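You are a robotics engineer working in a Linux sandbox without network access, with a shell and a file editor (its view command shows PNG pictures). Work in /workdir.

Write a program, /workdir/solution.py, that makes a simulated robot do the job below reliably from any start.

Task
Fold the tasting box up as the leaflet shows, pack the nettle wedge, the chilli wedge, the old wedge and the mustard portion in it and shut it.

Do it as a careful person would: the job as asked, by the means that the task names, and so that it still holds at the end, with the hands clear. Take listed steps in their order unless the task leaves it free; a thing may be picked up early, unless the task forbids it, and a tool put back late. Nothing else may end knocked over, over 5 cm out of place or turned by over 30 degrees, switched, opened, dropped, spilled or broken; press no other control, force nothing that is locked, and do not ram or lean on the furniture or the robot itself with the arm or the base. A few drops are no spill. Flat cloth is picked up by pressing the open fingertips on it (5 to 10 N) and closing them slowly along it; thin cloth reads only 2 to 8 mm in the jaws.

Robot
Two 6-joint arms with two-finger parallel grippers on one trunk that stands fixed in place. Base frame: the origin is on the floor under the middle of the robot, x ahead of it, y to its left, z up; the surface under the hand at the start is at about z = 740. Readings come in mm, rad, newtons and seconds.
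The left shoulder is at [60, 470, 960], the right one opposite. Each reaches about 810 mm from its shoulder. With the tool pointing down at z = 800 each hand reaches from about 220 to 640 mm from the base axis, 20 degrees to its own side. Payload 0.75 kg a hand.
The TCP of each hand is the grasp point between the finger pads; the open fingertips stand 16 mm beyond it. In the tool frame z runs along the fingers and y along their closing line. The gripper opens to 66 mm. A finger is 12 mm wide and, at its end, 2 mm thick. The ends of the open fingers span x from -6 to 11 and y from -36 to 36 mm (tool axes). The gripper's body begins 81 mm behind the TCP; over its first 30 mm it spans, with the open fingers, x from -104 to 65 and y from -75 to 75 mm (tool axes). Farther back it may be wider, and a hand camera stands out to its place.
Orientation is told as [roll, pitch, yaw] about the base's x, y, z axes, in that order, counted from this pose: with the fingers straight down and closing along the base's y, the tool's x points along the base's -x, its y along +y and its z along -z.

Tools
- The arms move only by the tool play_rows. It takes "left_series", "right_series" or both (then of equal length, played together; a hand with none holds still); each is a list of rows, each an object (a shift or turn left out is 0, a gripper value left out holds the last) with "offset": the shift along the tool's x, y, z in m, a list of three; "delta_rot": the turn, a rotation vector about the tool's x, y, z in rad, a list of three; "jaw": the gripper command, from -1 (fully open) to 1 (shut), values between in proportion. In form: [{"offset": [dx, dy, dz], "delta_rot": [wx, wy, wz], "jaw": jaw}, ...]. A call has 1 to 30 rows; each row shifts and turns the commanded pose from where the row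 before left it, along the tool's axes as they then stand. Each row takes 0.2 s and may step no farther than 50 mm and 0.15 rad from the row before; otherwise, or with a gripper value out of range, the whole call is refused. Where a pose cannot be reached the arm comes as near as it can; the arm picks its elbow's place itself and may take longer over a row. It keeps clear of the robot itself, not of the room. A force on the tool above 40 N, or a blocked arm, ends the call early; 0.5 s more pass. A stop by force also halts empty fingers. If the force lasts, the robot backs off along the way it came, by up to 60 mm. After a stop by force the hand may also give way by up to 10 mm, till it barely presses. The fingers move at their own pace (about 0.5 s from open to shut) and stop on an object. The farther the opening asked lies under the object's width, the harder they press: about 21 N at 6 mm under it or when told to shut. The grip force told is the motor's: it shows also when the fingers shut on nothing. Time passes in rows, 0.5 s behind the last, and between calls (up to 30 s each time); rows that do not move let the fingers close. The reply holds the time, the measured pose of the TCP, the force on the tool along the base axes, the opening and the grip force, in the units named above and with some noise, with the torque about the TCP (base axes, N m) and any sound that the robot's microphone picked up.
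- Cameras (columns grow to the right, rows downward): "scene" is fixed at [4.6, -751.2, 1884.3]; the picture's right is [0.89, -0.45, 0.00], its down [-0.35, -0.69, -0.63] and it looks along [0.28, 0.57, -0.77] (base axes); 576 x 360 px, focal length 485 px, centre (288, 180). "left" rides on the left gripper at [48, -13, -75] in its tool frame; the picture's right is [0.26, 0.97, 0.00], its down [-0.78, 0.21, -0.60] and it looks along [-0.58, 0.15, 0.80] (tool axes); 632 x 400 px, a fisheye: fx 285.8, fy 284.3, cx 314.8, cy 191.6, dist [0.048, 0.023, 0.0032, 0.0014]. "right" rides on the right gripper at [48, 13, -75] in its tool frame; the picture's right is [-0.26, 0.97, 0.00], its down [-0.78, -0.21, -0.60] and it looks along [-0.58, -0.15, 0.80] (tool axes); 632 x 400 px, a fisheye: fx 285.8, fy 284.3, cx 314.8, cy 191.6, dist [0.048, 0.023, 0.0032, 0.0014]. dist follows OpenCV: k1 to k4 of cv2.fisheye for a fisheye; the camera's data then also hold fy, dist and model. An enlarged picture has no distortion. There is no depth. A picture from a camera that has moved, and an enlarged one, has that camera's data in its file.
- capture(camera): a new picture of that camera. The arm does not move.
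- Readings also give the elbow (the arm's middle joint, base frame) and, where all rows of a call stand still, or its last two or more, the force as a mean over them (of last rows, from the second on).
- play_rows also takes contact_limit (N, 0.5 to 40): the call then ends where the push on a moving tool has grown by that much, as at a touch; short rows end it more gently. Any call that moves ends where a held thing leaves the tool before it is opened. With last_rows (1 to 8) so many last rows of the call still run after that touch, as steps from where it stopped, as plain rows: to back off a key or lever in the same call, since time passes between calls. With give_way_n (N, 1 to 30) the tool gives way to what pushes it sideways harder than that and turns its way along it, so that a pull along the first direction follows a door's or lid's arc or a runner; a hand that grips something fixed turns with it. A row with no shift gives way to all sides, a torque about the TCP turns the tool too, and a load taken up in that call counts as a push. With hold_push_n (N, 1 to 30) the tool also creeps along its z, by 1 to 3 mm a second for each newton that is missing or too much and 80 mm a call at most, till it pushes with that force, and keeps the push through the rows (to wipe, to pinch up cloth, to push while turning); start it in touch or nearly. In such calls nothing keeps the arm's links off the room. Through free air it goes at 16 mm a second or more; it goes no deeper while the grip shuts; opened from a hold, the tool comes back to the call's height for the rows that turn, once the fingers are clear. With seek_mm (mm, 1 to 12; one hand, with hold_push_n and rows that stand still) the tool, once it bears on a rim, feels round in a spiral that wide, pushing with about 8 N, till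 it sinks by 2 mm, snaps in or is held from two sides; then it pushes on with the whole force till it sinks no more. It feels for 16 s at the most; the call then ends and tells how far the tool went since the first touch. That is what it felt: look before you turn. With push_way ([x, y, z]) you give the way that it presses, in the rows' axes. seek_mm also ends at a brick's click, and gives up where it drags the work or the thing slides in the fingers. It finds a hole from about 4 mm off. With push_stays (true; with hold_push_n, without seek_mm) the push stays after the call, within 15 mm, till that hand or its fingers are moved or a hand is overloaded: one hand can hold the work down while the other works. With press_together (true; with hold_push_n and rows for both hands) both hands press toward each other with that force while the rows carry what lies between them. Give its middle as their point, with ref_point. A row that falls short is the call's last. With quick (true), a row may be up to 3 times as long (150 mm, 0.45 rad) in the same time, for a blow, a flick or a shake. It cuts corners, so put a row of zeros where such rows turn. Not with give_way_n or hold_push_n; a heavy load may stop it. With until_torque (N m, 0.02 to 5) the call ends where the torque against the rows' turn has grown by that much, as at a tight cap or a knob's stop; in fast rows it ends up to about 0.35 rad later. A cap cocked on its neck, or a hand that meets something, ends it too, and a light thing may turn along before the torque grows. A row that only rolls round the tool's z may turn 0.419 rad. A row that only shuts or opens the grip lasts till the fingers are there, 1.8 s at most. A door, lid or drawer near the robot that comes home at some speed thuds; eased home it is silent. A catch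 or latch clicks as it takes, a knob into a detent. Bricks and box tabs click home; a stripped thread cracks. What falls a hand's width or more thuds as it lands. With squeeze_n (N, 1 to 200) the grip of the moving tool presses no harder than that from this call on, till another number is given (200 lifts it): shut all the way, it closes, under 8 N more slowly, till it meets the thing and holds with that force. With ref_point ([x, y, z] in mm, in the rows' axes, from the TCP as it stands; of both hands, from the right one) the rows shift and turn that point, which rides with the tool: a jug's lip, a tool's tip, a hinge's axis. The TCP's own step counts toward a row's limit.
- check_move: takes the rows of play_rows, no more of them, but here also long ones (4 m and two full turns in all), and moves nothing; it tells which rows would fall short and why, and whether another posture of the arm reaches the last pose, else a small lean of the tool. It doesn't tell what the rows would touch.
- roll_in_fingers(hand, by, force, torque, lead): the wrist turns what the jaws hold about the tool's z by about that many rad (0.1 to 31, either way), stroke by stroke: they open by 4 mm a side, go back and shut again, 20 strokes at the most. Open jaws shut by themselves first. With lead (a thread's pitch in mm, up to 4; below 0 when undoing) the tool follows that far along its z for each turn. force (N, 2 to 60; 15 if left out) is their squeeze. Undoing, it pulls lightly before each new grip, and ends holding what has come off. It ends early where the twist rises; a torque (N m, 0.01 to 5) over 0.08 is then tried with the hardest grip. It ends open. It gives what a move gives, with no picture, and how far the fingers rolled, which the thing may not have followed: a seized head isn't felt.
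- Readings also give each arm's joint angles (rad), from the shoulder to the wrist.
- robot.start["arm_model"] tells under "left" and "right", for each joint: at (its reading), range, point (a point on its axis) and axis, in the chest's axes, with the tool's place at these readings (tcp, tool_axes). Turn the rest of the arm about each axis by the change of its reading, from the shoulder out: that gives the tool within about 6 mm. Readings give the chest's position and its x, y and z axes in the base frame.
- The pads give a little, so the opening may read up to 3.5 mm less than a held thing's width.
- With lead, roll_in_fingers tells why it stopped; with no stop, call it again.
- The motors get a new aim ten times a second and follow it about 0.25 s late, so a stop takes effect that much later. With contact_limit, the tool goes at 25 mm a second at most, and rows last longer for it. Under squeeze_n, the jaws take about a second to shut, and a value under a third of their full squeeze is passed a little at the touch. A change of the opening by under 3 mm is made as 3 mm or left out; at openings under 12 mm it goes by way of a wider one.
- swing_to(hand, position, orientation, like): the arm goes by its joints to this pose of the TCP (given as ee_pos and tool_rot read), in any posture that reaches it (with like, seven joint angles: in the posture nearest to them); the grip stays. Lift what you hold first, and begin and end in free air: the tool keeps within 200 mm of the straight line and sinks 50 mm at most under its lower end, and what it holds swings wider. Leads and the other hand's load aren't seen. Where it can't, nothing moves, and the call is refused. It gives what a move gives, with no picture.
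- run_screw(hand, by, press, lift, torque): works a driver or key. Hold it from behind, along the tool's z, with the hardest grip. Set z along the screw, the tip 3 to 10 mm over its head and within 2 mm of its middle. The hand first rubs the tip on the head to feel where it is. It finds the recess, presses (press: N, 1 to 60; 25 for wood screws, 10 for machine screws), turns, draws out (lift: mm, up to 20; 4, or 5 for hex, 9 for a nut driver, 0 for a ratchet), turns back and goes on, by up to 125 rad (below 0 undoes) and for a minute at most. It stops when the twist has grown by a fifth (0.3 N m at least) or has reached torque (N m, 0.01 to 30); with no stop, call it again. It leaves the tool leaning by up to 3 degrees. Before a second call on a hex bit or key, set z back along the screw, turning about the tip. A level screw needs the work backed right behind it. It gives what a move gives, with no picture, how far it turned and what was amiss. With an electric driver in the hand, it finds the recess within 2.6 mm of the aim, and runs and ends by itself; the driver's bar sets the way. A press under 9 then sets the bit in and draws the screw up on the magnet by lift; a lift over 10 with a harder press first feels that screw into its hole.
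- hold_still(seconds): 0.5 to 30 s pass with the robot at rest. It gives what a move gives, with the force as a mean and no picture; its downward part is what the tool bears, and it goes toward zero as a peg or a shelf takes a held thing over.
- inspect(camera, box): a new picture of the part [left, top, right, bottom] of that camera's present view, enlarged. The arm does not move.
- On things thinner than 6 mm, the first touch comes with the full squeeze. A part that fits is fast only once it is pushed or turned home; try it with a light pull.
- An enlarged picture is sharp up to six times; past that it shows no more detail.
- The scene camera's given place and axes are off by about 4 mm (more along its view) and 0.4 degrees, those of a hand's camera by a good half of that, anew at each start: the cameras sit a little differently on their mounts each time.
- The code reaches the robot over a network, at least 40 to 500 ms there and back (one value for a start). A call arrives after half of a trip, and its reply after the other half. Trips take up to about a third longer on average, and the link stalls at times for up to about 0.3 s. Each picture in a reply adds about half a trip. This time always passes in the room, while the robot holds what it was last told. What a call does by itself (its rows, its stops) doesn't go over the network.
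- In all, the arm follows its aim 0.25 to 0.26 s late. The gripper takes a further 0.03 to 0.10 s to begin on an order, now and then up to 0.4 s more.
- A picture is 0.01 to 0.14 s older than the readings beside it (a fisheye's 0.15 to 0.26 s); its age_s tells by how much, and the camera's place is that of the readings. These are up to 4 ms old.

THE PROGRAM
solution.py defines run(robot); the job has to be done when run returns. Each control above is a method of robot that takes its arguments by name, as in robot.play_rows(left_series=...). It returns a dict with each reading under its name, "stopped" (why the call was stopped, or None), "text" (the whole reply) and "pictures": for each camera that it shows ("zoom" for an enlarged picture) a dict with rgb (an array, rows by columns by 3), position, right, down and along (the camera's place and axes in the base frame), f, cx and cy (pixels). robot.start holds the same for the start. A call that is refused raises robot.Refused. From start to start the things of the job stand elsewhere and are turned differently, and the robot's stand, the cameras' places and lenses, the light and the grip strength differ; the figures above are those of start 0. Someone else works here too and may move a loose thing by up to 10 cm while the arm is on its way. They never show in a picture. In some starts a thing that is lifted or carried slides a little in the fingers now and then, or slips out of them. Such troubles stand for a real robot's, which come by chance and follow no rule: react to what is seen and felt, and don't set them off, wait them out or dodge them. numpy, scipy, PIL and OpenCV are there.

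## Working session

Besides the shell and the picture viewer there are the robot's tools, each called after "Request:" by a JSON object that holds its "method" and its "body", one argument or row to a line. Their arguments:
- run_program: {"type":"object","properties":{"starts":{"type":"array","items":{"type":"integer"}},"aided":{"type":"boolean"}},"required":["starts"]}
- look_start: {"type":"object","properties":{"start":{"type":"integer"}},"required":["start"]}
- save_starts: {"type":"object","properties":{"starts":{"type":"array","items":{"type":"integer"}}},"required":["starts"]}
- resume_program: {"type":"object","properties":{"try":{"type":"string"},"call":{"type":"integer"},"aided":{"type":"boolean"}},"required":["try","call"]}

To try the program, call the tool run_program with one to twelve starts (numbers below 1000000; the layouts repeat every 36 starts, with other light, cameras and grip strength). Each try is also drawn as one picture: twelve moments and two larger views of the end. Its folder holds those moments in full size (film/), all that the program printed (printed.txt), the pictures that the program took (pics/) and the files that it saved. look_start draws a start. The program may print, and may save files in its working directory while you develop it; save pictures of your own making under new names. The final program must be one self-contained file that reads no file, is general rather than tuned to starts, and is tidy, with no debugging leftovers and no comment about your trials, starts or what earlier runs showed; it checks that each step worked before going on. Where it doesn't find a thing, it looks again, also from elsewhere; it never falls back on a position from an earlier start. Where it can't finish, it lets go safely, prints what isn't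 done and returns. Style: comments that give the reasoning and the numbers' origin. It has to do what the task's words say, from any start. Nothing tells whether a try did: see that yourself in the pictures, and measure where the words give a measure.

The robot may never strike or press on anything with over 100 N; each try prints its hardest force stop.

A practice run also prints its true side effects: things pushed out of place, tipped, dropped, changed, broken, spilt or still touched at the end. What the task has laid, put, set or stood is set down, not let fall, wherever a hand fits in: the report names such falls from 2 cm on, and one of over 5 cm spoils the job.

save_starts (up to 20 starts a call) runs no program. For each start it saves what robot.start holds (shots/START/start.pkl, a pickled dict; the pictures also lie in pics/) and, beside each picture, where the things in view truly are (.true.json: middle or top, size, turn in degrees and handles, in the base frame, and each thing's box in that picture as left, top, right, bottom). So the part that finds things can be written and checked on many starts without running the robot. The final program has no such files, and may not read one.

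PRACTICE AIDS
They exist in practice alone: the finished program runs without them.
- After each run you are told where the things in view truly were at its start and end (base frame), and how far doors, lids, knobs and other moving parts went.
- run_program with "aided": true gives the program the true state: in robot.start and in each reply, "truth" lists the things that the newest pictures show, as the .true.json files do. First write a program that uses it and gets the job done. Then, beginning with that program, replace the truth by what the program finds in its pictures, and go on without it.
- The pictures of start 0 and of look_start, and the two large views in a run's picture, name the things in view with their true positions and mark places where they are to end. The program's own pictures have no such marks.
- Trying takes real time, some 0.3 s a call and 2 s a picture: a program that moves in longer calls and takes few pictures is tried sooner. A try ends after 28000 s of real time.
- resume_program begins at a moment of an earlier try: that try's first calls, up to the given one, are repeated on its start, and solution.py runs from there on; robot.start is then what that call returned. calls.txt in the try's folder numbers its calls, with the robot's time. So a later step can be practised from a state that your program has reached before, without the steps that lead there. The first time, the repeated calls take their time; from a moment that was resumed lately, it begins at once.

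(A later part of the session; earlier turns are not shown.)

```bash
cd /workdir; sed -n 271,510p dev/src/60_fold.py
```

```text
    def roll_front(self):
        """Stand the front wall up, roll the inner wall over the ears and press its tabs home.

        The inner finger leads the inner wall all the way; the outer one ends behind the front wall.
        True if the two walls have come together.
        """
        rig, frame, hand = self.rig, self.shape.frame, "left"
        F, clicks = self.crease("front", 0), self.rig.clicks

        def at(v, z, lean, wide, down=0):
            R = hand_axes((0, lean))
            return frame @ tip_at((0, v, z), R, TIP - (0, wide / 2, 0)), wide, -down * UP

        def behind(front, top, inner, along, *rest):
            move = folded({"front": front, "top": top, "inner": inner})["inner"]
            return at(*apply(move, (0, 156.4 + along, -1))[1:], *rest)

        if self.angle("front") < 25:
            rig.travel(hand, at(240, 90, 40, 0)[0], jaw=0)
            rig.go(hand, at(222, 8, 40, 0), step=20)
            rig.go(hand, at(200, 5, 40, 0), *[behind(front, 8, 7, along, 38, wide) for front, along, wide in (
                (10, 45, 0), (25, 43, 12), (40, 43, 30), (55, 43, 45), (72, 43, 60), (90, 43, 62))], step=6)
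            dev_note(self, hand, F, 'up')
            way = [behind(91, 20, 12, 45, 38, 62), behind(91, 40, 12, 45, 36, 65), behind(91, 60, 12, 45, 30, 65),
                   behind(91, 80, 12, 45, 18, 62)]
        else:
            # Card that has sprung back is curled already, so it is the outer finger that stands it up.
            rig.travel(hand, at(175, 140, 38, 65)[0], jaw=65)
            rig.go(hand, at(175, 76, 38, 65), step=20)
            way = [(*at(v, z, lean, wide)[:2], -5 * frame[:3, 1]) for v, z, lean, wide in ((49, 76, 38, 65), (49, 52, 22, 58))]
        # The wall top folds first, to its limit of 98 degrees, and only then the inner wall.
        rig.go(hand, *way, behind(91, 96, 14, 45, 10, 56), step=5)
        dev_note(self, hand, F, 'over')
        # The tabs meet the floor at 55 degrees, and jam there under any push from above. So the
        # inner finger slides off the wall's end before that, and goes down beside it. The jaws are
        # kept weak meanwhile: squeezed end on, the walls would unfold at their top.
        for inner, along, lean, wide, down in ((25, 45, 4, 51, 3), (35, 46, 0, 45, 3), (42, 49, 0, 42, 4), (47, 54, 0, 42, 4)):
            rig.go(hand, behind(91, 98, inner, along, lean, wide, down), step=5, squeeze_n=7)
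            dev_note(self, hand, F, f'in {inner}')
        for down in (2, 5, 8, 12):
            rig.go(hand, at(58, 6, 0, 42, down), step=5)
            dev_note(self, hand, F, 'down')
            if self.finger(hand, F)[2] < 8:
                break
        # Pinching the two walls together swings the tabs along the floor to their slots.
        height = self.finger(hand, F)[2]
        for wide in (38, 34, 30, 26, 22, 18, 14, 10):
            rig.go(hand, at(99 - wide, height, 0, wide, -1), step=6, squeeze_n=200)
            dev_note(self, hand, F, f'w{wide}')
        # That takes up to 21 N, more than a weak grip has; an outward pull adds half its force.
        for pull in (0, 6, 12, 17):
            T = at(99 - rig.arms[hand].width, height, 0, rig.arms[hand].width)[0]
            self.work(*[(T, 0, pull * (frame[:3, 1] + 0.3 * UP))] * 3)
            dev_note(self, hand, F, f'pull {pull}')
            if rig.arms[hand].width < 11:
                break
        self.work(*[(at(88, height, 0, 10)[0], 0, NONE)] * 3)
        dev_note(self, hand, F, 'pinch')
        T, together = rig.arms[hand].tool(), rig.arms[hand].width < 12
        for force in (10, 15, 20, 25, 30):
            if rig.clicks > clicks + 1 or not together:
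                break
            rig.go(hand, (T, 0, -force * UP))
        dev_note(self, hand, F, f'home {force}')
        T, wide = rig.arms[hand].tool(), 25 if together else 66
        rig.go(hand, (T, 0, NONE), *[(T, wide, NONE)] * 3, raised(T, 90))
        return together

    def press_top(self, u):
        """Press on the top of the front wall, which drives the tabs fully into their slots."""
        rig, R = self.rig, self.shape.frame[:3, :3] @ hand_axes(roll=-90)
        T = tip_at(apply(self.shape.frame, (u, 91, 56)), R)
        rig.travel("left", raised(T, 50), jaw=20)
        rig.go("left", raised(T, 10), step=15)
        rig.settle("left")
        for force in (0, 8, 16, 24):
            rig.go("left", *[(T, 20, -force * UP)] * 2, step=5)
            dev_note(self, "left", self.crease("front", 0), f'top {force}')
        rig.go("left", T, raised(T, 60))

    def tuck_ear(self, s):
        """Push a back ear just past square. One that stands out by 10 degrees jams the back wall."""
        R = self.shape.frame[:3, :3] @ hand_axes((0, -25))
        outside, inside = (tip_at(apply(self.shape.frame, (45 * s, v, 30)), R) for v in (-118, -89))
        self.rig.travel("right", raised(outside, 70), jaw=0)
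        self.rig.go("right", outside, step=20)
        self.rig.go("right", inside, inside, step=8)
        dev_note(self, "right", self.shape.frame, 'tuck')
        self.rig.go("right", outside, raised(outside, 70), step=20)

    def on_lid(self, back, lid):
        return self.shape.frame @ folded({"back": back, "lid": lid})["lid"]

    def raise_lid(self):
        """Carry the lid upright by its flap, and hold it there for the back wall's crease to creep."""
        rig, flap, start = self.rig, self.angle("flap"), self.angle("back")
        point = apply(folded({"flap": flap})["flap"], (0, -332.7 - 18, CARD / 2))

        def at(back, pull=0):
            # The hand lags behind the lid's turn by as much as the flap's crease takes without a set.
            move = self.on_lid(back, min(0.5 * back, 6))
            R = hand_axes((0, flap - 90 - 0.35 * back)) @ about_y(rad(-14))
            return move @ tip_at(point, R), None, -pull * move[:3, 1]

        T = at(start)[0]
        top = max(back for back in range(50, 89, 2) if rig.arms["right"].solve(at(back + 2)[0]) is not None)
        rig.travel("right", backed(T, 70), jaw=40)
        rig.go("right", T, step=15)
        rig.go("right", *[(T, 0, NONE)] * 5, squeeze_n=12)
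        # A light pull keeps the lid in line with the back wall, whose crease is the stiffer one.
        for back in np.linspace(start, top, 7)[1:]:
            rig.go("right", at(back, 2), step=15)
            dev_note(self, "right", self.crease("back", 0), 'lifted')
        rig.note(rig.robot.hold_still(seconds=8))
        rig.go("right", *[at(back) for back in np.linspace(top, top / 2, 5)[1:]], step=15)
        dev_note(self, "right", self.crease("back", 0), 'back')
        T = rig.arms["right"].tool()
        rig.go("right", *[(T, 40, NONE)] * 3, backed(T, 60), squeeze_n=200)
        dev_note(self, "right", self.crease("back", 0), 'let go')

    def behind_lid(self, back, lid, along=58, jaw=66, clear=0, force=0, brace=0):
        """The right hand's upper fingertip on the lid's outer face, so far from its crease.

        The hand leans back so far that, at 58 mm, the other open finger just touches the back wall.
        """
        move, axes = self.on_lid(back, lid), self.shape.frame[:3, :3]
        lean = deg(np.arccos(np.clip((1 - 58 * np.cos(rad(back + lid))) / 66, 0.53, 1)))
        T = tip_at(apply(move, (0, -149.5 - along, -clear - 1.5 * (jaw == 0))),
                   axes @ hand_axes((0, -lean)), TIP + V * jaw / 2)
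        return T, jaw, force * move[:3, 2] + brace * axes[:, 1]

    def push_lid(self):
        """Push the lid over until its wings are inside, against the left hand as a stop.

        The back wall has to stand before the lid tips, or the wings would land behind the ears.
        """
        rig, at, back, lid = self.rig, self.behind_lid, self.angle("back"), self.angle("lid")
        stop = self.shape.frame @ tip_at((0, 99, 46), hand_axes((0, 50)))
        rig.travel("left", backed(stop, 80), jaw=0)
        rig.go("left", backed(stop, 12), stop, step=12)
        if lid < 25:
            way = [(back + 5, 3, 150), (max(50, back + 8), 6, 140), (65, 10, 115), (78, 12, 90), (90, 15, 58)]
            first = at(back, 0, 150, 0, clear=25)[0]
        else:
            # A lid that has been down before tips too readily, so it is pushed next to its crease.
            way = [(angle, lid, 15) for angle in np.linspace(back, 90, 4)] + [(90, 55, 58)]
            first = at(back, lid, 15, 0, clear=25)[0]
        rig.travel("right", pose((0, -80, 120)) @ first, pose((0, -80, 0)) @ first, jaw=0)
        rig.go("right", first, step=20)
        rig.go("right", *[at(*step, 0, force=1) for step in way], step=10)
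        dev_lid(self, 'upright')
        rig.go("right", *[at(*way[-1], jaw, force=2) for jaw in range(11, 67, 11)],
               *[at(90, angle, force=2) for angle in range(way[-1][1], 56, 10)], step=6)
        dev_lid(self, 'lid 55')
        rig.go("left", backed(stop, 80), step=20)

    def tuck_flap(self):
        """Bend the flap in with the left hand while the right one brings the lid down, and keeps
        the box from sliding. True if the flap has gone in, and not landed on the front wall.

        The flap's edge only clears that wall from 97 degrees on; at 110 it has 10 mm to spare.
        """
        rig, start = self.rig, self.angle("flap")

        def on_flap(lid, flap, along=34, clear=1.5, force=0):
            move = self.shape.frame @ folded({"back": 90, "lid": lid, "flap": flap})["flap"]
            R = self.shape.frame[:3, :3] @ hand_axes((0, 50))
            return tip_at(apply(move, (0, -332.7 - along, -clear)), R), 0, force * move[:3, 2]

        above = on_flap(55, start, clear=25)[0]
        rig.go("left", pose(self.shape.frame[:3, 1] * 65) @ above, above, step=20)
        rig.settle("left")
        rig.go("left", *[on_flap(55, flap) for flap in np.linspace(start, max(start, 68), 4)], step=8)
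        for lid, *flap in ((61, 80, 32), (67, 93, 32), (71, 104, 32), (74, 110, 32), (78, 110, 28), (83, 106, 16)):
            force = min(4, (lid - 55) / 4)
            rig.go_both([on_flap(lid, *flap, force=force)], [self.behind_lid(90, lid, force=3, brace=force)], step=5)
            dev_lid(self, f'{lid}/{flap[0]}')
        # A flap on top of the wall bears 19 N before it buckles, and gets a third of this force.
        for force in (4, 7, 10, 13):
            rig.go("right", self.behind_lid(90, 85, force=force, brace=2), step=5)
            dev_lid(self, f'down {force}')
            inside = self.finger("right", self.shape.frame @ crease(NONE, V))[2] < 63
            if inside:
                break
        T = rig.arms["left"].tool()
        rig.go("left", backed(T, 15), backed(T, 80), step=10)
        T = rig.arms["right"].tool()
        rig.go("right", T, backed(T, 8), backed(T, 70), step=10)
        dev_lid(self, 'off')
        return inside

    def press_lid(self):
        """Press the lid down until it is level with the walls, and no farther: nothing stops it
        there. It is the flap, springing against the front wall, that then keeps it shut."""
        rig, arm = self.rig, self.rig.arms["right"]
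        rig.travel("right", self.behind_lid(90, 72, 135, 0, clear=25)[0], jaw=0)
        rig.go("right", self.behind_lid(90, 83, 135, 0), step=8)
        for lid, force in ((85, 2), (87, 2), (88, 2), (89, 2), (90, 2), (90, 4), (90, 6), (90, 8)):
            rig.go("right", self.behind_lid(90, lid, 135, 0, force=force), step=5)
            dev_lid(self, f'press {lid} {force}')
            if not 59 < arm.tip()[2] - TABLE < 76:
                break
        # The creases creep for about ten seconds, and pull less afterwards.
        T = arm.tool()
        rig.go("right", (T, 0, -1 * UP))
        rig.note(rig.robot.hold_still(seconds=10))
        dev_lid(self, 'held')
        rig.go("right", T, raised(T, 10), raised(T, 80), step=10)

    def slide(self, goal):
        """Slide the box over the table. The right hand presses on the lid while that is flat; the
        left one presses on the front wall while that is flat, and pinches it once it is locked."""
        rig, place, pinch = self.rig, self.shape.place, bool(self.fixed)
        hands = [hand for hand, can in zip(HANDS, (pinch or self.angle("front") < 25, self.angle("back") < 10)) if can]
        spots = {"left": (0, 93, 40) if pinch else (20, 150, CARD), "right": (30, -230, CARD)}
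        press = {"left": 0 if pinch else 8, "right": 5 if pinch else 8}
        grip = {"left": 0 if pinch else 40, "right": 40}

        def at(hand, place, up=0):
            return tip_at(apply(flat(*place), spots[hand] + UP * up), about_z(place[2]) @ TOOL_DOWN)

        def both(goals, step):
            rig.play({hand: rig.track(hand, goals(hand), step) for hand in hands})

        rig.play({hand: rig.joint_track(hand, [at(hand, place, 100)], 40) for hand in hands})
        both(lambda hand: [at(hand, place, 12)], 20)
        both(lambda hand: [at(hand, place, 1)] + [(at(hand, place), grip[hand], -press[hand] * UP)] * 3, 5)
        shifts = {hand: (at(hand, goal) - at(hand, place))[:3, 3] for hand in hands}
        count = int(max(map(np.linalg.norm, shifts.values())) / 8) + 1
        # Card slides on this table with a friction of 0.47, half of that under the pads.
        both(lambda hand: [(at(hand, on_the_way), grip[hand], press[hand] * (0.47 * unit(shifts[hand]) - UP))
                           for on_the_way in np.linspace(place, goal, count + 1)[1:]]
             + [(at(hand, goal), grip[hand], -press[hand] * UP)] * 2, 20)
        both(lambda hand: [(at(hand, goal), 40, NONE)] * 3 + [at(hand, goal, 100)], 20)
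        self.shape = Shape(goal, self.shape.angles)
```

```bash
cd /workdir; cat dev/src/65_pack.py
```

```text
# ---------------------------------------------------------------------------------------------
# Packing
# ---------------------------------------------------------------------------------------------

# The wedges lie on the tray's diagonals, their points 6 mm from the middle: that leaves room for
# the fingers on both sides of each, and 7 mm for the lid's wings along the walls.
SLOTS = {name: vec(60 * np.cos(rad(angle)), 60 * np.sin(rad(angle)), rad(angle))
         for name, angle in zip(PORTIONS, (45, 135, -45, -135))}
SQUEEZE = 4.5            # N; soft food dents from 7 N on, and the first touch overshoots a little


def outlines(shape, standing=False):
    """The panels as they are seen from above: all, or only those that stand up."""
    corners = [apply(move, np.vstack([PANELS[name].corners + UP * z for z in (0, CARD)]))
               for name, move in shape.moves().items()]
    return [X for X in corners if not standing or X[:, 2].max() > TABLE + 10]


def clearance(X, others):
    """How far, seen from above, the hull of some points lies from the hulls of others."""
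    def hull(X):
        corners = cv2.convexHull(X[:, :2].astype(np.float32))[:, 0]
        return corners, unit((np.roll(corners, -1, 0) - corners)[:, ::-1] * (1, -1))

    def apart(A, B):
        return ((B[0] @ A[1].T).min(0) - (A[0] * A[1]).sum(1)).max()

    mine = hull(np.asarray(X))
    return min((max(apart(mine, other), apart(other, mine)) for other in map(hull, others)), default=np.inf)


def fingers(T, opening):
    """The two fingers' ends, as far up as a wall reaches; each flares by 20 degrees."""
    return [apply(T, [(x, side * (opening / 2 + y), -25) for x in (-14, 20) for y in (0, 16)]) for side in (1, -1)]


class Packer:
    """Finds the portions, and carries them aside or into the box."""

    def __init__(self, folder):
        self.folder, self.rig = folder, folder.rig
        self.places = {}            # where each portion was last seen or put
        self.views = []             # the last survey of the table

    def ground(self, place):
        return TABLE + CARD * (clearance(footprint("", place), outlines(self.folder.shape)) < 0)

    def hand_for(self, name, place):
        """The hand on a place's side; in the middle, the one that brings the portion."""
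        return HANDS[int(place[1] < 0 if abs(place[1]) > 90 else SLOTS[name][1] < 0)]

    def obstacles(self, name):
        return outlines(self.folder.shape, True) + [footprint(*item) for item in self.places.items() if item[0] != name]

    def survey(self):
        """Look over the whole table; gives all that may be a portion, the surest first."""
        rig, self.views, found = self.rig, [], []
        for x, z, lean in ((300, 1060, 18), (330, 1120, 0), (330, 1120, -16), (330, 1120, -32)):
            rig.play({hand: rig.joint_track(hand, [tip_at((x, 380 * arm.side, z), hand_axes((lean, 0)))], 66)
                      for hand, arm in rig.arms.items()})
            self.views += rig.look(*HANDS)
        rig.rest()
        self.views.append(rig.overview())
        for view in self.views:
            found += portions_in(view, (500, 0), (300, 650))
            found += portions_in(view, apply(self.folder.shape.frame, -120 * V)[:2], (130, 250), TABLE + CARD)
        return sorted(found, key=lambda match: -match[0])

    def glance(self, hand, name, place, span):
        """How well a hand's camera shows a portion near a place, and where."""
        view, = self.rig.look(hand)
        found = portions_in(view, place[:2], span, self.ground(place))
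        log('   look', name, place[:2], [(round(float(s), 2), n[:3], np.round(p * (1, 1, 57.3)).tolist()) for s, n, p in found])
        return next(((score, seen) for score, kind, seen in found if kind == name), (0, None))

    def look_at(self, name, place):
        """Look for a portion from close by, twice if it is not where it was; True if it is found."""
        for _ in range(2):
            hand = self.hand_for(name, place)
            arm, point = self.rig.arms[hand], vec(*place[:2], TABLE + 110)
            out = unit((point - arm.shoulder) * (1, 1, 0))
            R = about_z(np.arctan2(out[1], out[0])) @ hand_axes((-12, 0))
            poses = [tip_at(point - back * out, R) for back in range(50, 200, 10)]
            self.rig.make_way(hand)
            self.rig.travel(hand, next((T for T in poses if arm.solve(T) is not None), poses[-1]), jaw=66)
            score, seen = self.glance(hand, name, place, 125)
            if seen is None:
                return False
            if score > 0.45 and np.linalg.norm((seen - place)[:2]) < 40:
                self.places[name] = seen
                return True
            place = seen
        return False

    def locate(self, name):
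        """Where a portion is right now."""
        if name in self.places and self.look_at(name, self.places[name]):
            return self.places[name]
        for _ in range(2):
            tried = []
            for _, kind, place in self.survey():
                if kind == name and len(tried) < 4 and all(np.linalg.norm((place - p)[:2]) > 40 for p in tried):
                    tried.append(place)
                    if self.look_at(name, place):
                        return self.places[name]
        raise Trouble(f"the {name} is not to be found")

    def grips(self, name, tilt):
        """The poses that grip a portion 7 mm above its foot and the openings that there is room
        for, the roomiest first."""
        place, wedge, obstacles = self.places[name], "wedge" in name, self.obstacles(name)
        out = unit((vec(*place[:2], 0) - self.rig.arms[self.hand_for(name, place)].shoulder) * (1, 1, 0))
        grips = []
        for flip in rad([0, 180] if wedge else np.arange(0, 360, 30)):
            R = turn(np.cross(out, UP) * rad(tilt)) @ about_z(place[2] + flip) @ TOOL_DOWN
            # Of a leaning hand's open fingers, the lower one has to stay off the table.
            height = max(7, 3 + 33 * abs(R[2, 1])) + self.ground(place) - TABLE
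            # The pads meet a wedge with their edges, so their middles lie 8 mm short of its centre of mass.
            T = tip_at(apply(flat(*place), (-8 * wedge, 0, height)), R)
            for opening in (66, 56, 48) if wedge else (66, 60):
                if min(clearance(X, obstacles) for X in fingers(T, opening)) > 0:
                    # The camera mount keeps off the robot's platform, and off the leaflet behind the box.
                    x, y, _ = apply(T, (-118, 0, -95))
                    grips.append((min(x - 180, np.hypot(x - 750, y) - 250, 150) + opening - 10 * T[0, 0], T, opening))
                    break
        return [grip[1:] for grip in sorted(grips, key=lambda grip: -grip[0])]

    def gate(self, name, drop):
        """Where a portion bound for the tray rises to cross its wall: the shortest way in. Else `drop`."""
        frame, place = self.folder.shape.frame, self.places[name]
        start, goal = apply(inverse(frame), [place * (1, 1, 0), drop[:3, 3]])[:, :2]
        if np.abs(goal).max() > 90 or np.abs(start).max() < 90:
            return drop
        side = self.rig.arms[self.hand_for(name, place)].side
        return pose(frame[:3, 1] * (182 * side - goal[1])) @ drop

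    def way_for(self, name, goals, tilts):
        """A grip and its opening, one of the goals and the pose that sets the portion down there."""
        place, obstacles = self.places[name], self.obstacles(name)
        arm = self.rig.arms[self.hand_for(name, place)]
        for tilt in tilts:
            grips = self.grips(name, tilt)
            for goal in goals:
                for grip, opening in grips:
                    drop = pose(UP * (self.ground(goal) - self.ground(place))) @ flat(*goal) @ inverse(flat(*place)) @ grip
                    if (all(arm.solve(raised(T, up)) is not None for T in (grip, drop, self.gate(name, drop)) for up in (-5, 80))
                            and min(clearance(X, obstacles) for X in fingers(drop, width_of(name) + 12)) > 0):
                        return grip, opening, goal, drop
        return None

    def take(self, hand, name, grip, opening):
        """Grip a portion, after a last look from just above it; False if it is not there any more."""
        rig, place = self.rig, self.places[name]
        rig.travel(hand, raised(grip, 85), jaw=66)
        rig.go(hand, raised(grip, 55), step=20)
        rig.settle(hand)
        _, seen = self.glance(hand, name, place, 25)
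        if seen is None or np.linalg.norm((seen - place)[:2]) > 7 or np.cos(seen[2] - place[2]) < 0.99 - 2 * ("wedge" not in name):
            return False
        rig.go(hand, raised(grip, 26), jaw=opening, step=15)
        rig.settle(hand)
        rig.go(hand, grip, step=10)
        rig.go(hand, *[(grip, 0, NONE)] * 10, squeeze_n=SQUEEZE)
        log(f'   grip {rig.arms[hand].width} g{rig.robot.last[hand + "_grasp_force"]}', dev_item(rig, name, hand))
        return abs(rig.arms[hand].width - width_of(name)) < 9

    def route(self, name, grip, drop):
        """The poses that take a portion to its gate, and those that take it on from there."""
        arm, obstacles, gate = self.rig.arms[self.hand_for(name, self.places[name])], self.obstacles(name), self.gate(name, drop)
        # The hand draws back from the leaflet before it turns, and turns the way that its wrist can.
        start = pose((min(0, 500 - grip[0, 3]), 0, 0)) @ grip
        joints = arm.solve(drop) - arm.solve(start)
        roll = joints[0] - joints[5]
        roll += (np.arctan2(*(drop @ inverse(grip))[1::-1, 0]) - roll + np.pi) % (2 * np.pi) - np.pi
        way = [between(grip, start, s) for s in np.arange(0, 1, 20 / (gap(grip, start)[0] + 1e-6))]
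        way += [pose(start[:3, 3] + s * (gate - start)[:3, 3], about_z(s * roll) @ grip[:3, :3])
                for s in np.linspace(0, 1, int(gap(start, gate)[0] / 20) + 4)]

        def height(T):
            # The portion is carried just above the others, and only rises over the walls near its way.
            near = [X[:, 2].max() for X in obstacles if clearance(footprint("", T[:3, 3]), [X]) < 55]
            return max([TABLE + HIGH - 4] + near) + 13 - TABLE

        over = max(height(between(gate, drop, s)) for s in np.linspace(0, 1, 5))
        return [raised(T, height(T)) for T in way], [raised(gate, over), raised(drop, over), raised(drop, 30)]

    def carry(self, name, grip, opening, goal, drop):
        """Pick a portion up and set it down; False if it was missed or slipped out."""
        rig, hand = self.rig, self.hand_for(name, self.places[name])
        arm, (outside, inward), done = rig.arms[hand], self.route(name, grip, drop), False
        if self.take(hand, name, grip, opening):
            try:
                rig.go(hand, *outside, step=25, carrying=True)
                rig.go(hand, *inward, step=40, carrying=True)
                log(f'   carried {arm.width}', dev_item(rig, name, hand))
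                rig.settle(hand)
                rig.go(hand, raised(drop, 6), *[raised(drop, -1)] * 2, step=6, carrying=True)
                done = arm.width > width_of(name) - 14
            except Trouble as why:
                log('   lost', why, arm.width)
                # A portion that is still in the jaws is taken back, not let fall.
                if arm.width > width_of(name) - 14:
                    way = outside + inward
                    here = np.argmin([gap(T, arm.tool())[0] for T in way])
                    rig.go(hand, *way[here::-1], raised(grip, 6), grip, grip, step=15)
            self.places[name] = goal if done else arm.tip() * (1, 1, 0)
        T, wide = arm.tool(arm.aim), width_of(name) + 12 if done else opening
        rig.go(hand, *[(T, wide, NONE)] * 5, (raised(T, TABLE + 115 - T[2, 3]), wide, NONE), step=15, squeeze_n=200)
        log('   put', dev_item(rig, name, hand))
        return done

    def bare(self, place, radius):
        """Whether the last survey showed table all round a place, or else a portion."""
        points = apply(flat(*place), ring(rad(np.arange(0, 360, 15)), radius, 0))
        seen = np.any([view.sample(view.green, view.project(points)) > 0.65 for view in self.views], 0)
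        known = np.any([np.linalg.norm(points[:, :2] - p[:2], axis=1) < 65 for p in self.places.values()], 0)
        return (seen | known).mean() > 0.85

    def set_aside(self, name, taken):
        """Move a portion to the nearest place within easy reach that is clear of some outlines."""
        place = self.places[name]
        side = self.rig.arms[self.hand_for(name, place)].side
        others = [p for other, p in self.places.items() if other != name]
        spots = [vec(x, y * side, yaw) for x in range(350, 571, 20) for y in range(370, 481, 20) for yaw in (0, np.pi)]
        spots = [spot for spot in spots if all(np.linalg.norm((spot - p)[:2]) > 115 for p in others)
                 and self.bare(spot, 55) and clearance(footprint(name, spot), taken) > 33]
        spots.sort(key=lambda spot: np.linalg.norm((spot - place)[:2]) - 30 * np.cos(spot[2] - place[2]))
        way = self.way_for(name, spots[:24], range(0, 33, 4))
        if way is None:
            raise Trouble(f"the {name} cannot be moved")
        self.carry(name, *way)

    def clear(self, taken):
        """Take the portions out of the outlines that the box and the hands are going to need."""
        self.places = {name: place for _, name, place in self.survey()[::-1]}
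        for name in PORTIONS:
            for _ in range(6):
                if clearance(footprint(name, self.locate(name)), taken) > 22:
                    break
                self.set_aside(name, taken)
            else:
                raise Trouble(f"the {name} is still in the way")
        self.rig.rest()

    def slots(self, name):
        """The free places in the tray: the portion's own slot, the others', and then any."""
        shape, others = self.folder.shape, [footprint(*item) for item in self.places.items() if item[0] != name]
        anywhere = sorted((vec(u, v, yaw) for u in range(-54, 55, 12) for v in range(-54, 55, 12)
                           for yaw in rad(np.arange(0, 360, 45))), key=lambda p: np.linalg.norm((p - SLOTS[name])[:2]))
        slots = [np.r_[apply(shape.frame, slot * (1, 1, 0))[:2], shape.place[2] + slot[2]]
                 for slot in [SLOTS[name], *SLOTS.values(), *anywhere] if np.abs(footprint(name, slot)[:, :2]).max() < 80]
        return [slot for slot in slots if clearance(footprint(name, slot), others) > 3]

    def is_packed(self, name):
        """Whether a portion lies inside the tray, and clear of where the wings come down (85.6 mm)."""
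        return np.abs(apply(inverse(self.folder.shape.frame), footprint(name, self.places[name]))[:, :2]).max() < 84

    def pack(self, name):
        """A portion that has slipped into the tray is picked up again, and set down properly."""
        set_down = False
        for _ in range(8):
            self.folder.see()
            self.locate(name)
            if set_down and self.is_packed(name):
                return
            way = self.way_for(name, self.slots(name), [0])
            if way is None:
                self.set_aside(name, outlines(self.folder.shape))
            set_down = way is not None and self.carry(name, *way)
        raise Trouble(f"the {name} would not go into the box")
```

```bash
cd /workdir; cat dev/src/70_job.py dev/src/80_run.py dev/src/90_dev.py dev/exp/whole.py dev/build.sh
```

```text
# ---------------------------------------------------------------------------------------------
# The job
# ---------------------------------------------------------------------------------------------

# The places of the box at which both hands reach all that a part of the work needs.
TRAY_PLACE, PACK_PLACE, LID_PLACE, SHUT_PLACE = vec(400, 60, 0), vec(380, 25, 0), vec(400, 150, 0), vec(385, 0, 0)
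LOCKED = {"top": 88, "inner": 92, "near front ear": 90, "far front ear": 90}


class Job:
    """The steps of the job. A crease springs back to 0.66 * (angle - 15) degrees, so each free
    panel is bent to about 155 degrees to stay square, and every step ends with a look at it."""

    def __init__(self, rig):
        self.rig = rig
        self.box = self.packer = self.place = None

    def attempt(self, act, *arguments):
        """Do something to the box, and take the hands off it whether that works or not."""
        try:
            act(*arguments)
            self.box.release()
        except Trouble as why:
            log('   STOPPED', why)
            self.box.holder = None
            self.rig.back_off()

    def until(self, done, act, tries, failure, guesses=({},), **ranges):
        """Act and look until a test passes. `ranges` are those of the creases that the act moves."""
        for count in range(tries):
            if done():
                return
            if act != self.slide:
                self.keep_within(16)
            self.attempt(act, count)
            self.box.see(guesses, **ranges)
        if not done():
            raise Trouble(failure)

    def slide(self, _):
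        self.box.slide(self.place)

    def keep_within(self, margin):
        """Slide the box back if it, or a point 200 mm out on it, is so far from its place."""
        self.until(lambda: np.abs((self.box.shape.place - self.place) * (1, 1, 200)).max() < margin,
                   self.slide, 6, "the box would not slide into place")

    def bring(self, place, middle, margin):
        self.place, self.box.middle = place, middle
        self.keep_within(margin)

    def for_arm(self, hand, place):
        """A place, shifted by the error of the foot of the arm whose reach it tests."""
        return place + np.r_[self.rig.arms[hand].error[6:8], 0]

    def prepare(self):
        self.box = Folder(self.rig, self.rig.calibrate())
        self.packer = Packer(self.box)
        goal = self.for_arm("left", TRAY_PLACE)
        places = [*np.linspace(self.box.shape.place, goal, 5)[1:], PACK_PLACE]
        taken = [np.vstack([apply(flat(*place), panel.corners) for place in places]) for panel in PANELS.values()]
        # The left hand lies low beyond the blank's end when it lifts the front wall.
        self.packer.clear(taken + [apply(flat(*goal), [(u, v, 0) for u in (-30, 30) for v in (200, 262)])])
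        self.box.shape = self.rig.find(self.box.shape)
        self.bring(goal, 0, 5)

    def stand_up(self, name, hand, lift, push, top, least, **others):
        """Fold a side, wing or flap. `lift` and `push` are where to hold, and where along the crease to work."""
        box, pushed = self.box, []

        def fold(count):
            # The pushing pad is sure to catch an edge that stands at 11 degrees, and mostly one at 8.
            least_start = 20 if count - 1 in pushed else 11 if count < 3 else 8
            if box.angle(name) < least_start:
                box.hold(hand, lift[0], jaw=56, press=26)
                box.start_fold(name, lift[1])
            else:
                pushed.append(count)
                box.hold(hand, push[0], press=24)
                box.push_over(name, push[1], top + 4 * (box.angle(name) > 45))

        self.until(lambda: box.angle(name) > least, fold, 14, f"the {name} would not stay up", **{name: (-3, 110)}, **others)

    def sides(self):
        for where in ("far", "near"):
            self.stand_up(where + " side", "right", ((0, -15), 70), ((0, 22), 43), 152, 82,
                          **{f"{where} {end} ear": (-60, 20) for end in ("front", "back")})

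    def ears(self):
        box, sides = self.box, {"far side": (70, 100), "near side": (70, 100)}
        # The back ears are bent farther and for longer: nothing pushes them square afterwards.
        for end, hand, spot, jaw, top, dwell in (("back", "left", (0, 50), 60, 163, 6), ("front", "right", (0, -35), 50, 160, 1)):
            ears = [f"{where} {end} ear" for where in ("far", "near")]

            def fold(_):
                box.hold(hand, spot, jaw=jaw, tilt=22, press=22)
                for ear in ears:
                    if box.angle(ear) < 70:
                        box.fold_ear(ear, top, dwell)
                for side in sides if end == "front" else ():
                    box.nudge(side)

            self.until(lambda: min(map(box.angle, ears)) > 70, fold, 3, f"the {end} ears would not stay in",
                       **sides, **dict.fromkeys(ears, (-40, 120)))

    def front(self):
        box, rig = self.box, self.rig

        def lift(_):
            box.hold("right", (0, -35), jaw=50, tilt=22)
            box.lift_edge("front", 109.5)

        def roll():
            clicks = rig.clicks
            box.hold("right", (0, -35), jaw=50, tilt=22)
            if box.roll_front():
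                box.press_top(0)
            if rig.clicks > clicks:
                box.shape.angles.update(LOCKED, front=89.5)
                box.fixed = list(LOCKED)

        for _ in range(4):
            self.until(lambda: box.angle("front") > 6, lift, 10, "the front wall would not lift", front=(-3, 45))
            checkpoint(self, f'edge{_}')
            self.attempt(roll)
            if box.fixed:
                box.see(front=(40, 95))
            else:
                box.see([{"front": 6, "top": 0, "inner": 0}, {"front": 50, "top": 40, "inner": 10}, {"front": 50, "top": 55, "inner": 50}],
                        front=(-3, 70), top=(0, 70), inner=(0, 70))
            if box.fixed and box.angle("front") > 80:
                return
            box.fixed = []
        raise Trouble("the inner wall's tabs would not click home")

    def pack(self):
        self.bring(PACK_PLACE, 0, 10)
        for name in PORTIONS:
            self.packer.pack(name)

    def wings(self):
        self.bring(self.for_arm("right", LID_PLACE), -225, 8)
        for where in ("far", "near"):
            self.stand_up(where + " wing", "left", ((0, -195), -280), ((0, -232), -255), 157, 85)
        # The flap is left short of square, so that it will spring against the front wall.
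        self.stand_up("flap", "left", ((0, -195), 0), ((0, -240), 0), 125, 55)

    def shut(self):
        box = self.box

        def turned():
            return box.angle("back") + box.angle("lid")

        def lift(_):
            box.pinch_front()
            box.tuck_ear(1)
            box.tuck_ear(-1)
            box.raise_lid()

        def close(_):
            if turned() < 166:
                box.push_lid()
                if not box.tuck_flap():
                    return
            box.press_lid()

        self.bring(SHUT_PLACE, -50, 10)
        checkpoint(self, 'back')
        self.until(lambda: turned() > 14, lift, 3, "the lid would not lift", back=(0, 60), lid=(-6, 40))
        checkpoint(self, 'raised')
        self.until(lambda: turned() > 174, close, 4, "the lid would not stay shut",
                   [{"back": 88, "lid": 92, "flap": 88}, {"back": 50, "lid": 55, "flap": 40}, {"back": 25, "lid": 0}],
                   back=(15, 90), lid=(-6, 96), flap=(0, 100))


def run(robot):
    rig = Rig(robot)
    job = Job(rig)
    steps = [("make room for the blank", job.prepare), ("fold the sides up", job.sides),
             ("fold the ears in", job.ears), ("lock the front wall", job.front),
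             ("pack the portions", job.pack), ("fold the wings and the flap in", job.wings),
             ("shut the lid", job.shut)]
    try:
        while steps:
            steps[0][1]()
            checkpoint(job, steps[0][1].__name__)
            del steps[0]
        print("The box is folded, packed and shut.")
    except Exception as why:
        log(traceback.format_exc()[-600:])
        print(f"Not done: {', '.join(name for name, _ in steps)} ({why}).")
    for retreat in [rig.back_off] * bool(steps) + [rig.rest]:
        try:
            retreat()
        except (Trouble, robot.Refused) as why:
            print(f"The hands could not be taken right out of the way ({why}).")


# ======================= DEV ONLY =======================
import pickle, json, os
np.set_printoptions(precision=1, suppress=True, linewidth=220)
class Tap:
    def __init__(s, robot): s._r = robot; s.n = 0; s.last = robot.start; s.start = robot.start; s.Refused = robot.Refused; s.truth = {}; s.log = []; s.verbose = False
    def __getattr__(s, name):
        f = getattr(s._r, name)
        def call(**k):
            s.n += 1
            r = f(**k)
            if 'left_ee_pos' in r: s.last = r
            for t in r.get('truth') or []: s.truth[t['name'].replace('tasting box ', '')] = dict(t, n=s.n)
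            snd = [l for l in r['text'].split('\n') if 'sound' in l.lower() or 'heard' in l.lower() or 'click' in l.lower()]
            if snd or r['stopped']: print('   call', s.n, name, snd, r['stopped'])
            if 'out of reach' in r['text']: print('   call', s.n, [l for l in r['text'].split('\n') if 'truth' not in l and 'joint' not in l][:12], {a: b for a, b in k.items()} if s.verbose else '')
            return r
        return call
def checkpoint(obj, name, **extra):
    rig = getattr(obj, 'rig', obj); tap = rig.robot; rig.robot = None
    import sys, types; m = types.ModuleType(__name__); m.__dict__.update(globals()); sys.modules[__name__] = m
    pickle.dump((obj, tap.n, extra), open(f'ck_{name}.pkl', 'wb')); rig.robot = tap
    print(f'CHECKPOINT {name} call {tap.n}')
def restore(robot, path):
    class U(pickle.Unpickler):
        def find_class(s, m, n): return globals()[n] if n in globals() and 'numpy' not in m else super().find_class(m, n)
    obj, n, extra = U(open(path, 'rb')).load(); rig = getattr(obj, 'rig', obj); rig.robot = Tap(robot); rig.robot.n = n; rig.mute = False; rig.adrift = getattr(rig, 'adrift', set())
    for a in rig.arms.values():
        if not hasattr(a, 'strain'): a.strain = np.zeros(6)
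        if not hasattr(a, 'bias'): a.bias = np.zeros(6)
        if not hasattr(a, 'push'): a.push = np.zeros(3)
    return obj, extra
SHORT = {'right side': 'nS', 'left side': 'fS', 'right front ear': 'nFE', 'left front ear': 'fFE', 'right back ear': 'nBE', 'left back ear': 'fBE', 'front wall': 'FW', 'wall top': 'WT', 'inner wall': 'IW', 'back wall': 'BW', 'lid': 'LID', 'right lid wing': 'nW', 'left lid wing': 'fW', 'lid flap': 'FL'}
def tr(rig):
    t = rig.robot.truth; b = t.get('tasting box')
    return (f"box {b['centre']} {(b['yaw'])%360-180:.0f} t{b['tilt']} " if b else '') + ' '.join(f"{v}={t[k]['now']:.0f}" + ('' if t[k]['n'] == rig.robot.n else '?') for k, v in SHORT.items() if k in t and abs(t[k]['now']) > 0.5)
def snap(rig, name, B, lo=(-170, -200, 0), hi=(170, 230, 130)):
    pts = apply(B, [(a, b, c) for a in (lo[0], hi[0]) for b in (lo[1], hi[1]) for c in (lo[2], hi[2])])
    v = rig.overview(pts); im = np.clip(v.rgb[..., ::-1], 0, 255).astype('u1').copy()
    cv2.putText(im, name, (4, 16), 0, 0.55, (0, 255, 255), 1); cv2.imwrite(f'snap_{rig.robot.n:04d}.png', im)
    return v
def st(rig, hand, B, tag=''):
    a = rig.arms[hand]; Bi = inverse(B)
    print(tag, hand[0], 'aim', apply(Bi, apply(a.tool(a.aim), TIP)), 'tip', apply(Bi, a.tip()), 'w', a.width, 'F', B[:3, :3].T @ a.force, tr(rig))
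TRUE = {'right side': 'near side', 'left side': 'far side', 'right front ear': 'near front ear', 'left front ear': 'far front ear', 'right back ear': 'near back ear', 'left back ear': 'far back ear', 'front wall': 'front', 'wall top': 'top', 'inner wall': 'inner', 'back wall': 'back', 'lid': 'lid', 'right lid wing': 'near wing', 'left lid wing': 'far wing', 'lid flap': 'flap'}
def true_angles(rig):
    t = rig.robot.truth; return {v: t[k]['now'] for k, v in TRUE.items() if k in t}
def hand_boxes(jaw):
    b = [('rail', (-22, -75, -98), (22, 75, -73)), ('mount', (-118, -25, -138), (-25, 25, -95)), ('cam', (20, -30, -97), (65, 30, -70)), ('wrist', (-35, -40, -230), (35, 40, -98))]
    for s in (1, -1):
        for z0, z1 in ((8, 16), (-2, 8), (-15, -2), (-30, -15), (-45, -30), (-73, -45)):
            f = min(1, (16 - (0.6 * z0 + 0.4 * z1)) / 73); y = sorted((s * jaw / 2, s * (jaw / 2 + 2 + 25 * f)))
            b.append(('finger' if z1 > -40 else 'fbase', (-4 - 26 * f, y[0], z0), (10 + 20 * f, y[1], z1)))
    return [n for n, _, _ in b], np.array([l for _, l, _ in b], float), np.array([h for _, _, h in b], float)
_G = np.array([(a, b, c) for a in np.linspace(0, 1, 5) for b in np.linspace(0, 1, 5) for c in np.linspace(0, 1, 5) if sum(x in (0, 1) for x in (a, b, c)) >= 2])
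def hand_points(jaw):
    n, lo, hi = hand_boxes(jaw); return np.repeat(n, len(_G)), (lo[:, None] + (hi - lo)[:, None] * _G).reshape(-1, 3)
def to_hand(T, jaw, P):
    n, lo, hi = hand_boxes(jaw); Q = apply(inverse(T), P)[:, None]; d = np.maximum(lo - Q, Q - hi)
    return n, np.linalg.norm(np.maximum(d, 0), axis=2) + np.minimum(d.max(2), 0)
def panel_points(B, angles):
    M = folded(angles); names, P = [], []
    for k, p in PANELS.items():
        c = p.corners + UP * 1.4
        if abs((M[k][2, 2]) - 1) < 1e-3 and abs(M[k][2, 3]) < 1: continue
        e = np.vstack([np.linspace(a, b, int(np.linalg.norm(b - a) / 6) + 2) for a, b in zip(c, np.roll(c, -1, 0))])
        e = np.vstack([e] + [c.mean(0) + (e[::2] - c.mean(0)) * f for f in (0.75, 0.5, 0.25)])
        P.append(apply(B @ M[k], e)); names += [k] * len(e)
    return np.array(names), (np.vstack(P) if P else np.zeros((0, 3)))
def clearances(rig, state, B=None, angles=None):
    """state: hand -> (q, jaw, push)"""
    out = {}; T = {h: rig.arms[h].tool(state[h][0]) for h in HANDS}
    def put_(k, d): out[k] = min(out.get(k, 999), d)
    for h, o in (HANDS, HANDS[::-1]):
        n, P = hand_points(state[h][1]); P = apply(T[h], P)
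        m, d = to_hand(T[o], state[o][1], P); i, j = np.unravel_index(d.argmin(), d.shape); put_(f'{h[0]}.{n[i]}-{o[0]}.{m[j]}', d.min())
        body = n != 'finger'; i = P[body, 2].argmin(); put_(f'{h[0]}.{n[body][i]}-table', P[body, 2].min() - TABLE)
        a = rig.arms[h]; C = apply(a.nominal(state[h][0] + sum(a.loads(state[h][0], state[h][2]))), hand_points(state[h][1])[1])
        put_(f'{h[0]}-platform', np.maximum(C[:, 0] - 180, C[:, 2] - 840).min())
        d = (590 + 0.577 * (P[:, 2] - TABLE) - P[:, 0]) * 0.866 + 999 * (np.abs(P[:, 1]) > 340); put_(f'{h[0]}.{n[d.argmin()]}-leaflet', d.min())
        q = state[h][0]; m = deg(np.minimum(q - Q_MIN, Q_MAX - q)); put_(f'{h[0]}-q{m.argmin() + 1}', m.min()); put_(f'{h[0]}-singular', abs(deg(q[4])))
        put_(f'{h[0]}-reach', 606 - np.linalg.norm(a.links(state[h][0])[1] - a.shoulder))
        if angles:
            pn, PP = panel_points(B, angles)
            if len(PP):
                m, d = to_hand(T[h], state[h][1], PP); d = d[:, [k != 'finger' for k in m]]; m = [k for k in m if k != 'finger']
                i, j = np.unravel_index(d.argmin(), d.shape); put_(f'{h[0]}.{m[j]}-{pn[i]}', d.min())
    return out
WORST = {}
_play = Rig.play
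def _checked(self, tracks, **options):
    if getattr(self, 'watch', True) and isinstance(self.robot, Tap):
        worst = {}; st_ = {h: (a.aim, a.width if a.jaw is None else a.jaw, a.push) for h, a in self.arms.items()}
        B = truthB(self) if 'tasting box' in self.robot.truth else None; ang = true_angles(self) if B is not None else None
        if B is None: B, ang = getattr(self, 'devB', None), getattr(self, 'devang', None)
        for i in range(max(len(t) for t in tracks.values())):
            for h, t in tracks.items():
                s = t[min(i, len(t) - 1)]; st_[h] = (s[0], st_[h][1] if s[1] is None else s[1], s[2] if len(s) > 2 and s[2] is not None else np.zeros(3))
            for k, d in clearances(self, st_, B, ang).items(): worst[k] = min(worst.get(k, 999), d)
        for k, d in worst.items(): WORST[k] = min(WORST.get(k, 999), d)
        bad = {k: round(d) for k, d in worst.items() if d < (3 if 'finger' in k else 4 if '-q' in k or 'sing' in k else 10)}
        if bad and not getattr(self, 'mute', False) and bad != getattr(self, 'lastbad', None): print('   !! call', self.robot.n + 1, bad)
        self.lastbad = bad
    return _play(self, tracks, **options)
Rig.play = _checked
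def shot(rig, hand, name=''):
    im = rig.robot.capture(camera=hand)['pictures'][hand]['rgb'][..., ::-1].copy()
    cv2.putText(im, name, (4, 16), 0, 0.55, (0, 255, 255), 1); cv2.imwrite(f'snap_{rig.robot.n:04d}.png', im)
import traceback, sys
def guarded(f):
    def g(robot):
        try: f(robot)
        except Exception as e: print('EXC', repr(e), [(x.name, x.lineno) for x in traceback.extract_tb(sys.exc_info()[2])][1:])
    return g
def quiet(f):
    """prints go to log.txt, so that the tool's reply stays short"""
    def g(robot):
        out = sys.stdout; sys.stdout = open('log.txt', 'w', buffering=1)
        try: guarded(f)(robot)
        finally: sys.stdout = out
        print(open('log.txt').read()[-200:].split('\n', 1)[-1])
    return g
log = print
def short(k): return {v: SHORT[t] for t, v in TRUE.items()}.get(k, k)
def dev_seen(f, views, shape, ranges):
    rig = f.rig; t = true_angles(rig); n = rig.robot.n
    print(f'SEE {n} {shape.values([])} n{shape.support}', ' '.join(f"{short(k)}={a:.0f}" + (f"({t[k]:.0f})" if k in t else '') for k, a in shape.angles.items() if k not in f.fixed), tr(rig)[:32] if t else '')
    pickle.dump(dict(views=[(v.lens, v.T, cv2.imencode('.png', np.clip(v.raw, 0, 255).astype('u1'))[1]) for v in views], before=(f.shape.place, f.shape.angles), after=(shape.place, shape.angles), ranges=ranges, fixed=list(f.fixed), truth=t), open(f'see_{n:04d}.pkl', 'wb'))
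def dev_note(f, hand, F, tag):
    rig = f.rig; a, b = f.finger(hand, F, -1), f.finger(hand, F, 1); t = rig.robot.truth
    ch = ' '.join(f"{v}={t[k]['now']:.0f}" for k, v in SHORT.items() if k in t and t[k]['n'] == rig.robot.n and abs(t[k]['now'] - f.angle(TRUE[k])) > 2.5 and (not getattr(f, 'only', None) or v in f.only))
    print(f"  {tag}: in({a[0]:.1f},{a[2]:.1f}) out({b[0]:.1f},{b[2]:.1f}) g{rig.robot.last.get(hand + '_grasp_force', 0):.0f} F{F[:3, :3].T @ felt(rig.arms[hand])} {ch}" + (f" TILT{t['tasting box']['tilt']}" if t.get('tasting box', {}).get('tilt', 0) > 1 else ''))
def felt(a):
    J = np.stack([a.loads(a.q, d)[1] for d in np.eye(3)], 1)
    w = STIFFNESS / STIFFNESS.max()
    return np.linalg.lstsq(J * w[:, None] ** 0.5, (a.aim + a.strain - a.q) * w ** 0.5, rcond=None)[0]
_vinit = View.__init__
def _vi(self, picture, T, mount=None): _vinit(self, picture, T, mount); self.raw = picture['rgb']
View.__init__ = _vi
def truthB(rig):
    b = rig.robot.truth['tasting box']; return flat(b['centre'][0], b['centre'][1], rad(b['yaw'] - 180))
def dev_item(rig, name, hand):
    t = rig.robot.truth.get(name)
    if not t: return ''
    return f"tip {rig.arms[hand].tip()} true {t['centre']} y{t['yaw']} t{t['tilt']}" + ('' if t['n'] == rig.robot.n else '?')
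def dev_lid(box, tag):
    rig = box.rig; F = box.shape.frame; b = rig.robot.truth.get('tasting box', {'centre': [], 'tilt': ''})
    print(' ', tag, 'L', box.finger('left', F)[1:], rig.arms['left'].force[1:], 'R', *[box.finger('right', F @ crease(NONE, V), k)[::2] for k in (1, -1)], rig.arms['right'].force[1:], 'box', b['centre'][:2], b['tilt'],
          ' '.join(f"{SHORT[k]}={t['now']:.0f}" + ('' if t['n'] == rig.robot.n else '?') for k, t in rig.robot.truth.items() if k in ('lid', 'back wall', 'lid flap')))
_run = run
Rig.watch = False
def run(robot):
    tap = Tap(robot)
    try: _run(tap)
    finally:
        class R: robot = tap
        r = tap.capture(camera='scene'); print('END', r.get('time_s'), tap.n, tr(R))
#!/bin/bash
cd /workdir; cat dev/src/*.py $1 > solution.py; echo 'run = quiet(run)' >> solution.py; python3 -m py_compile solution.py
```

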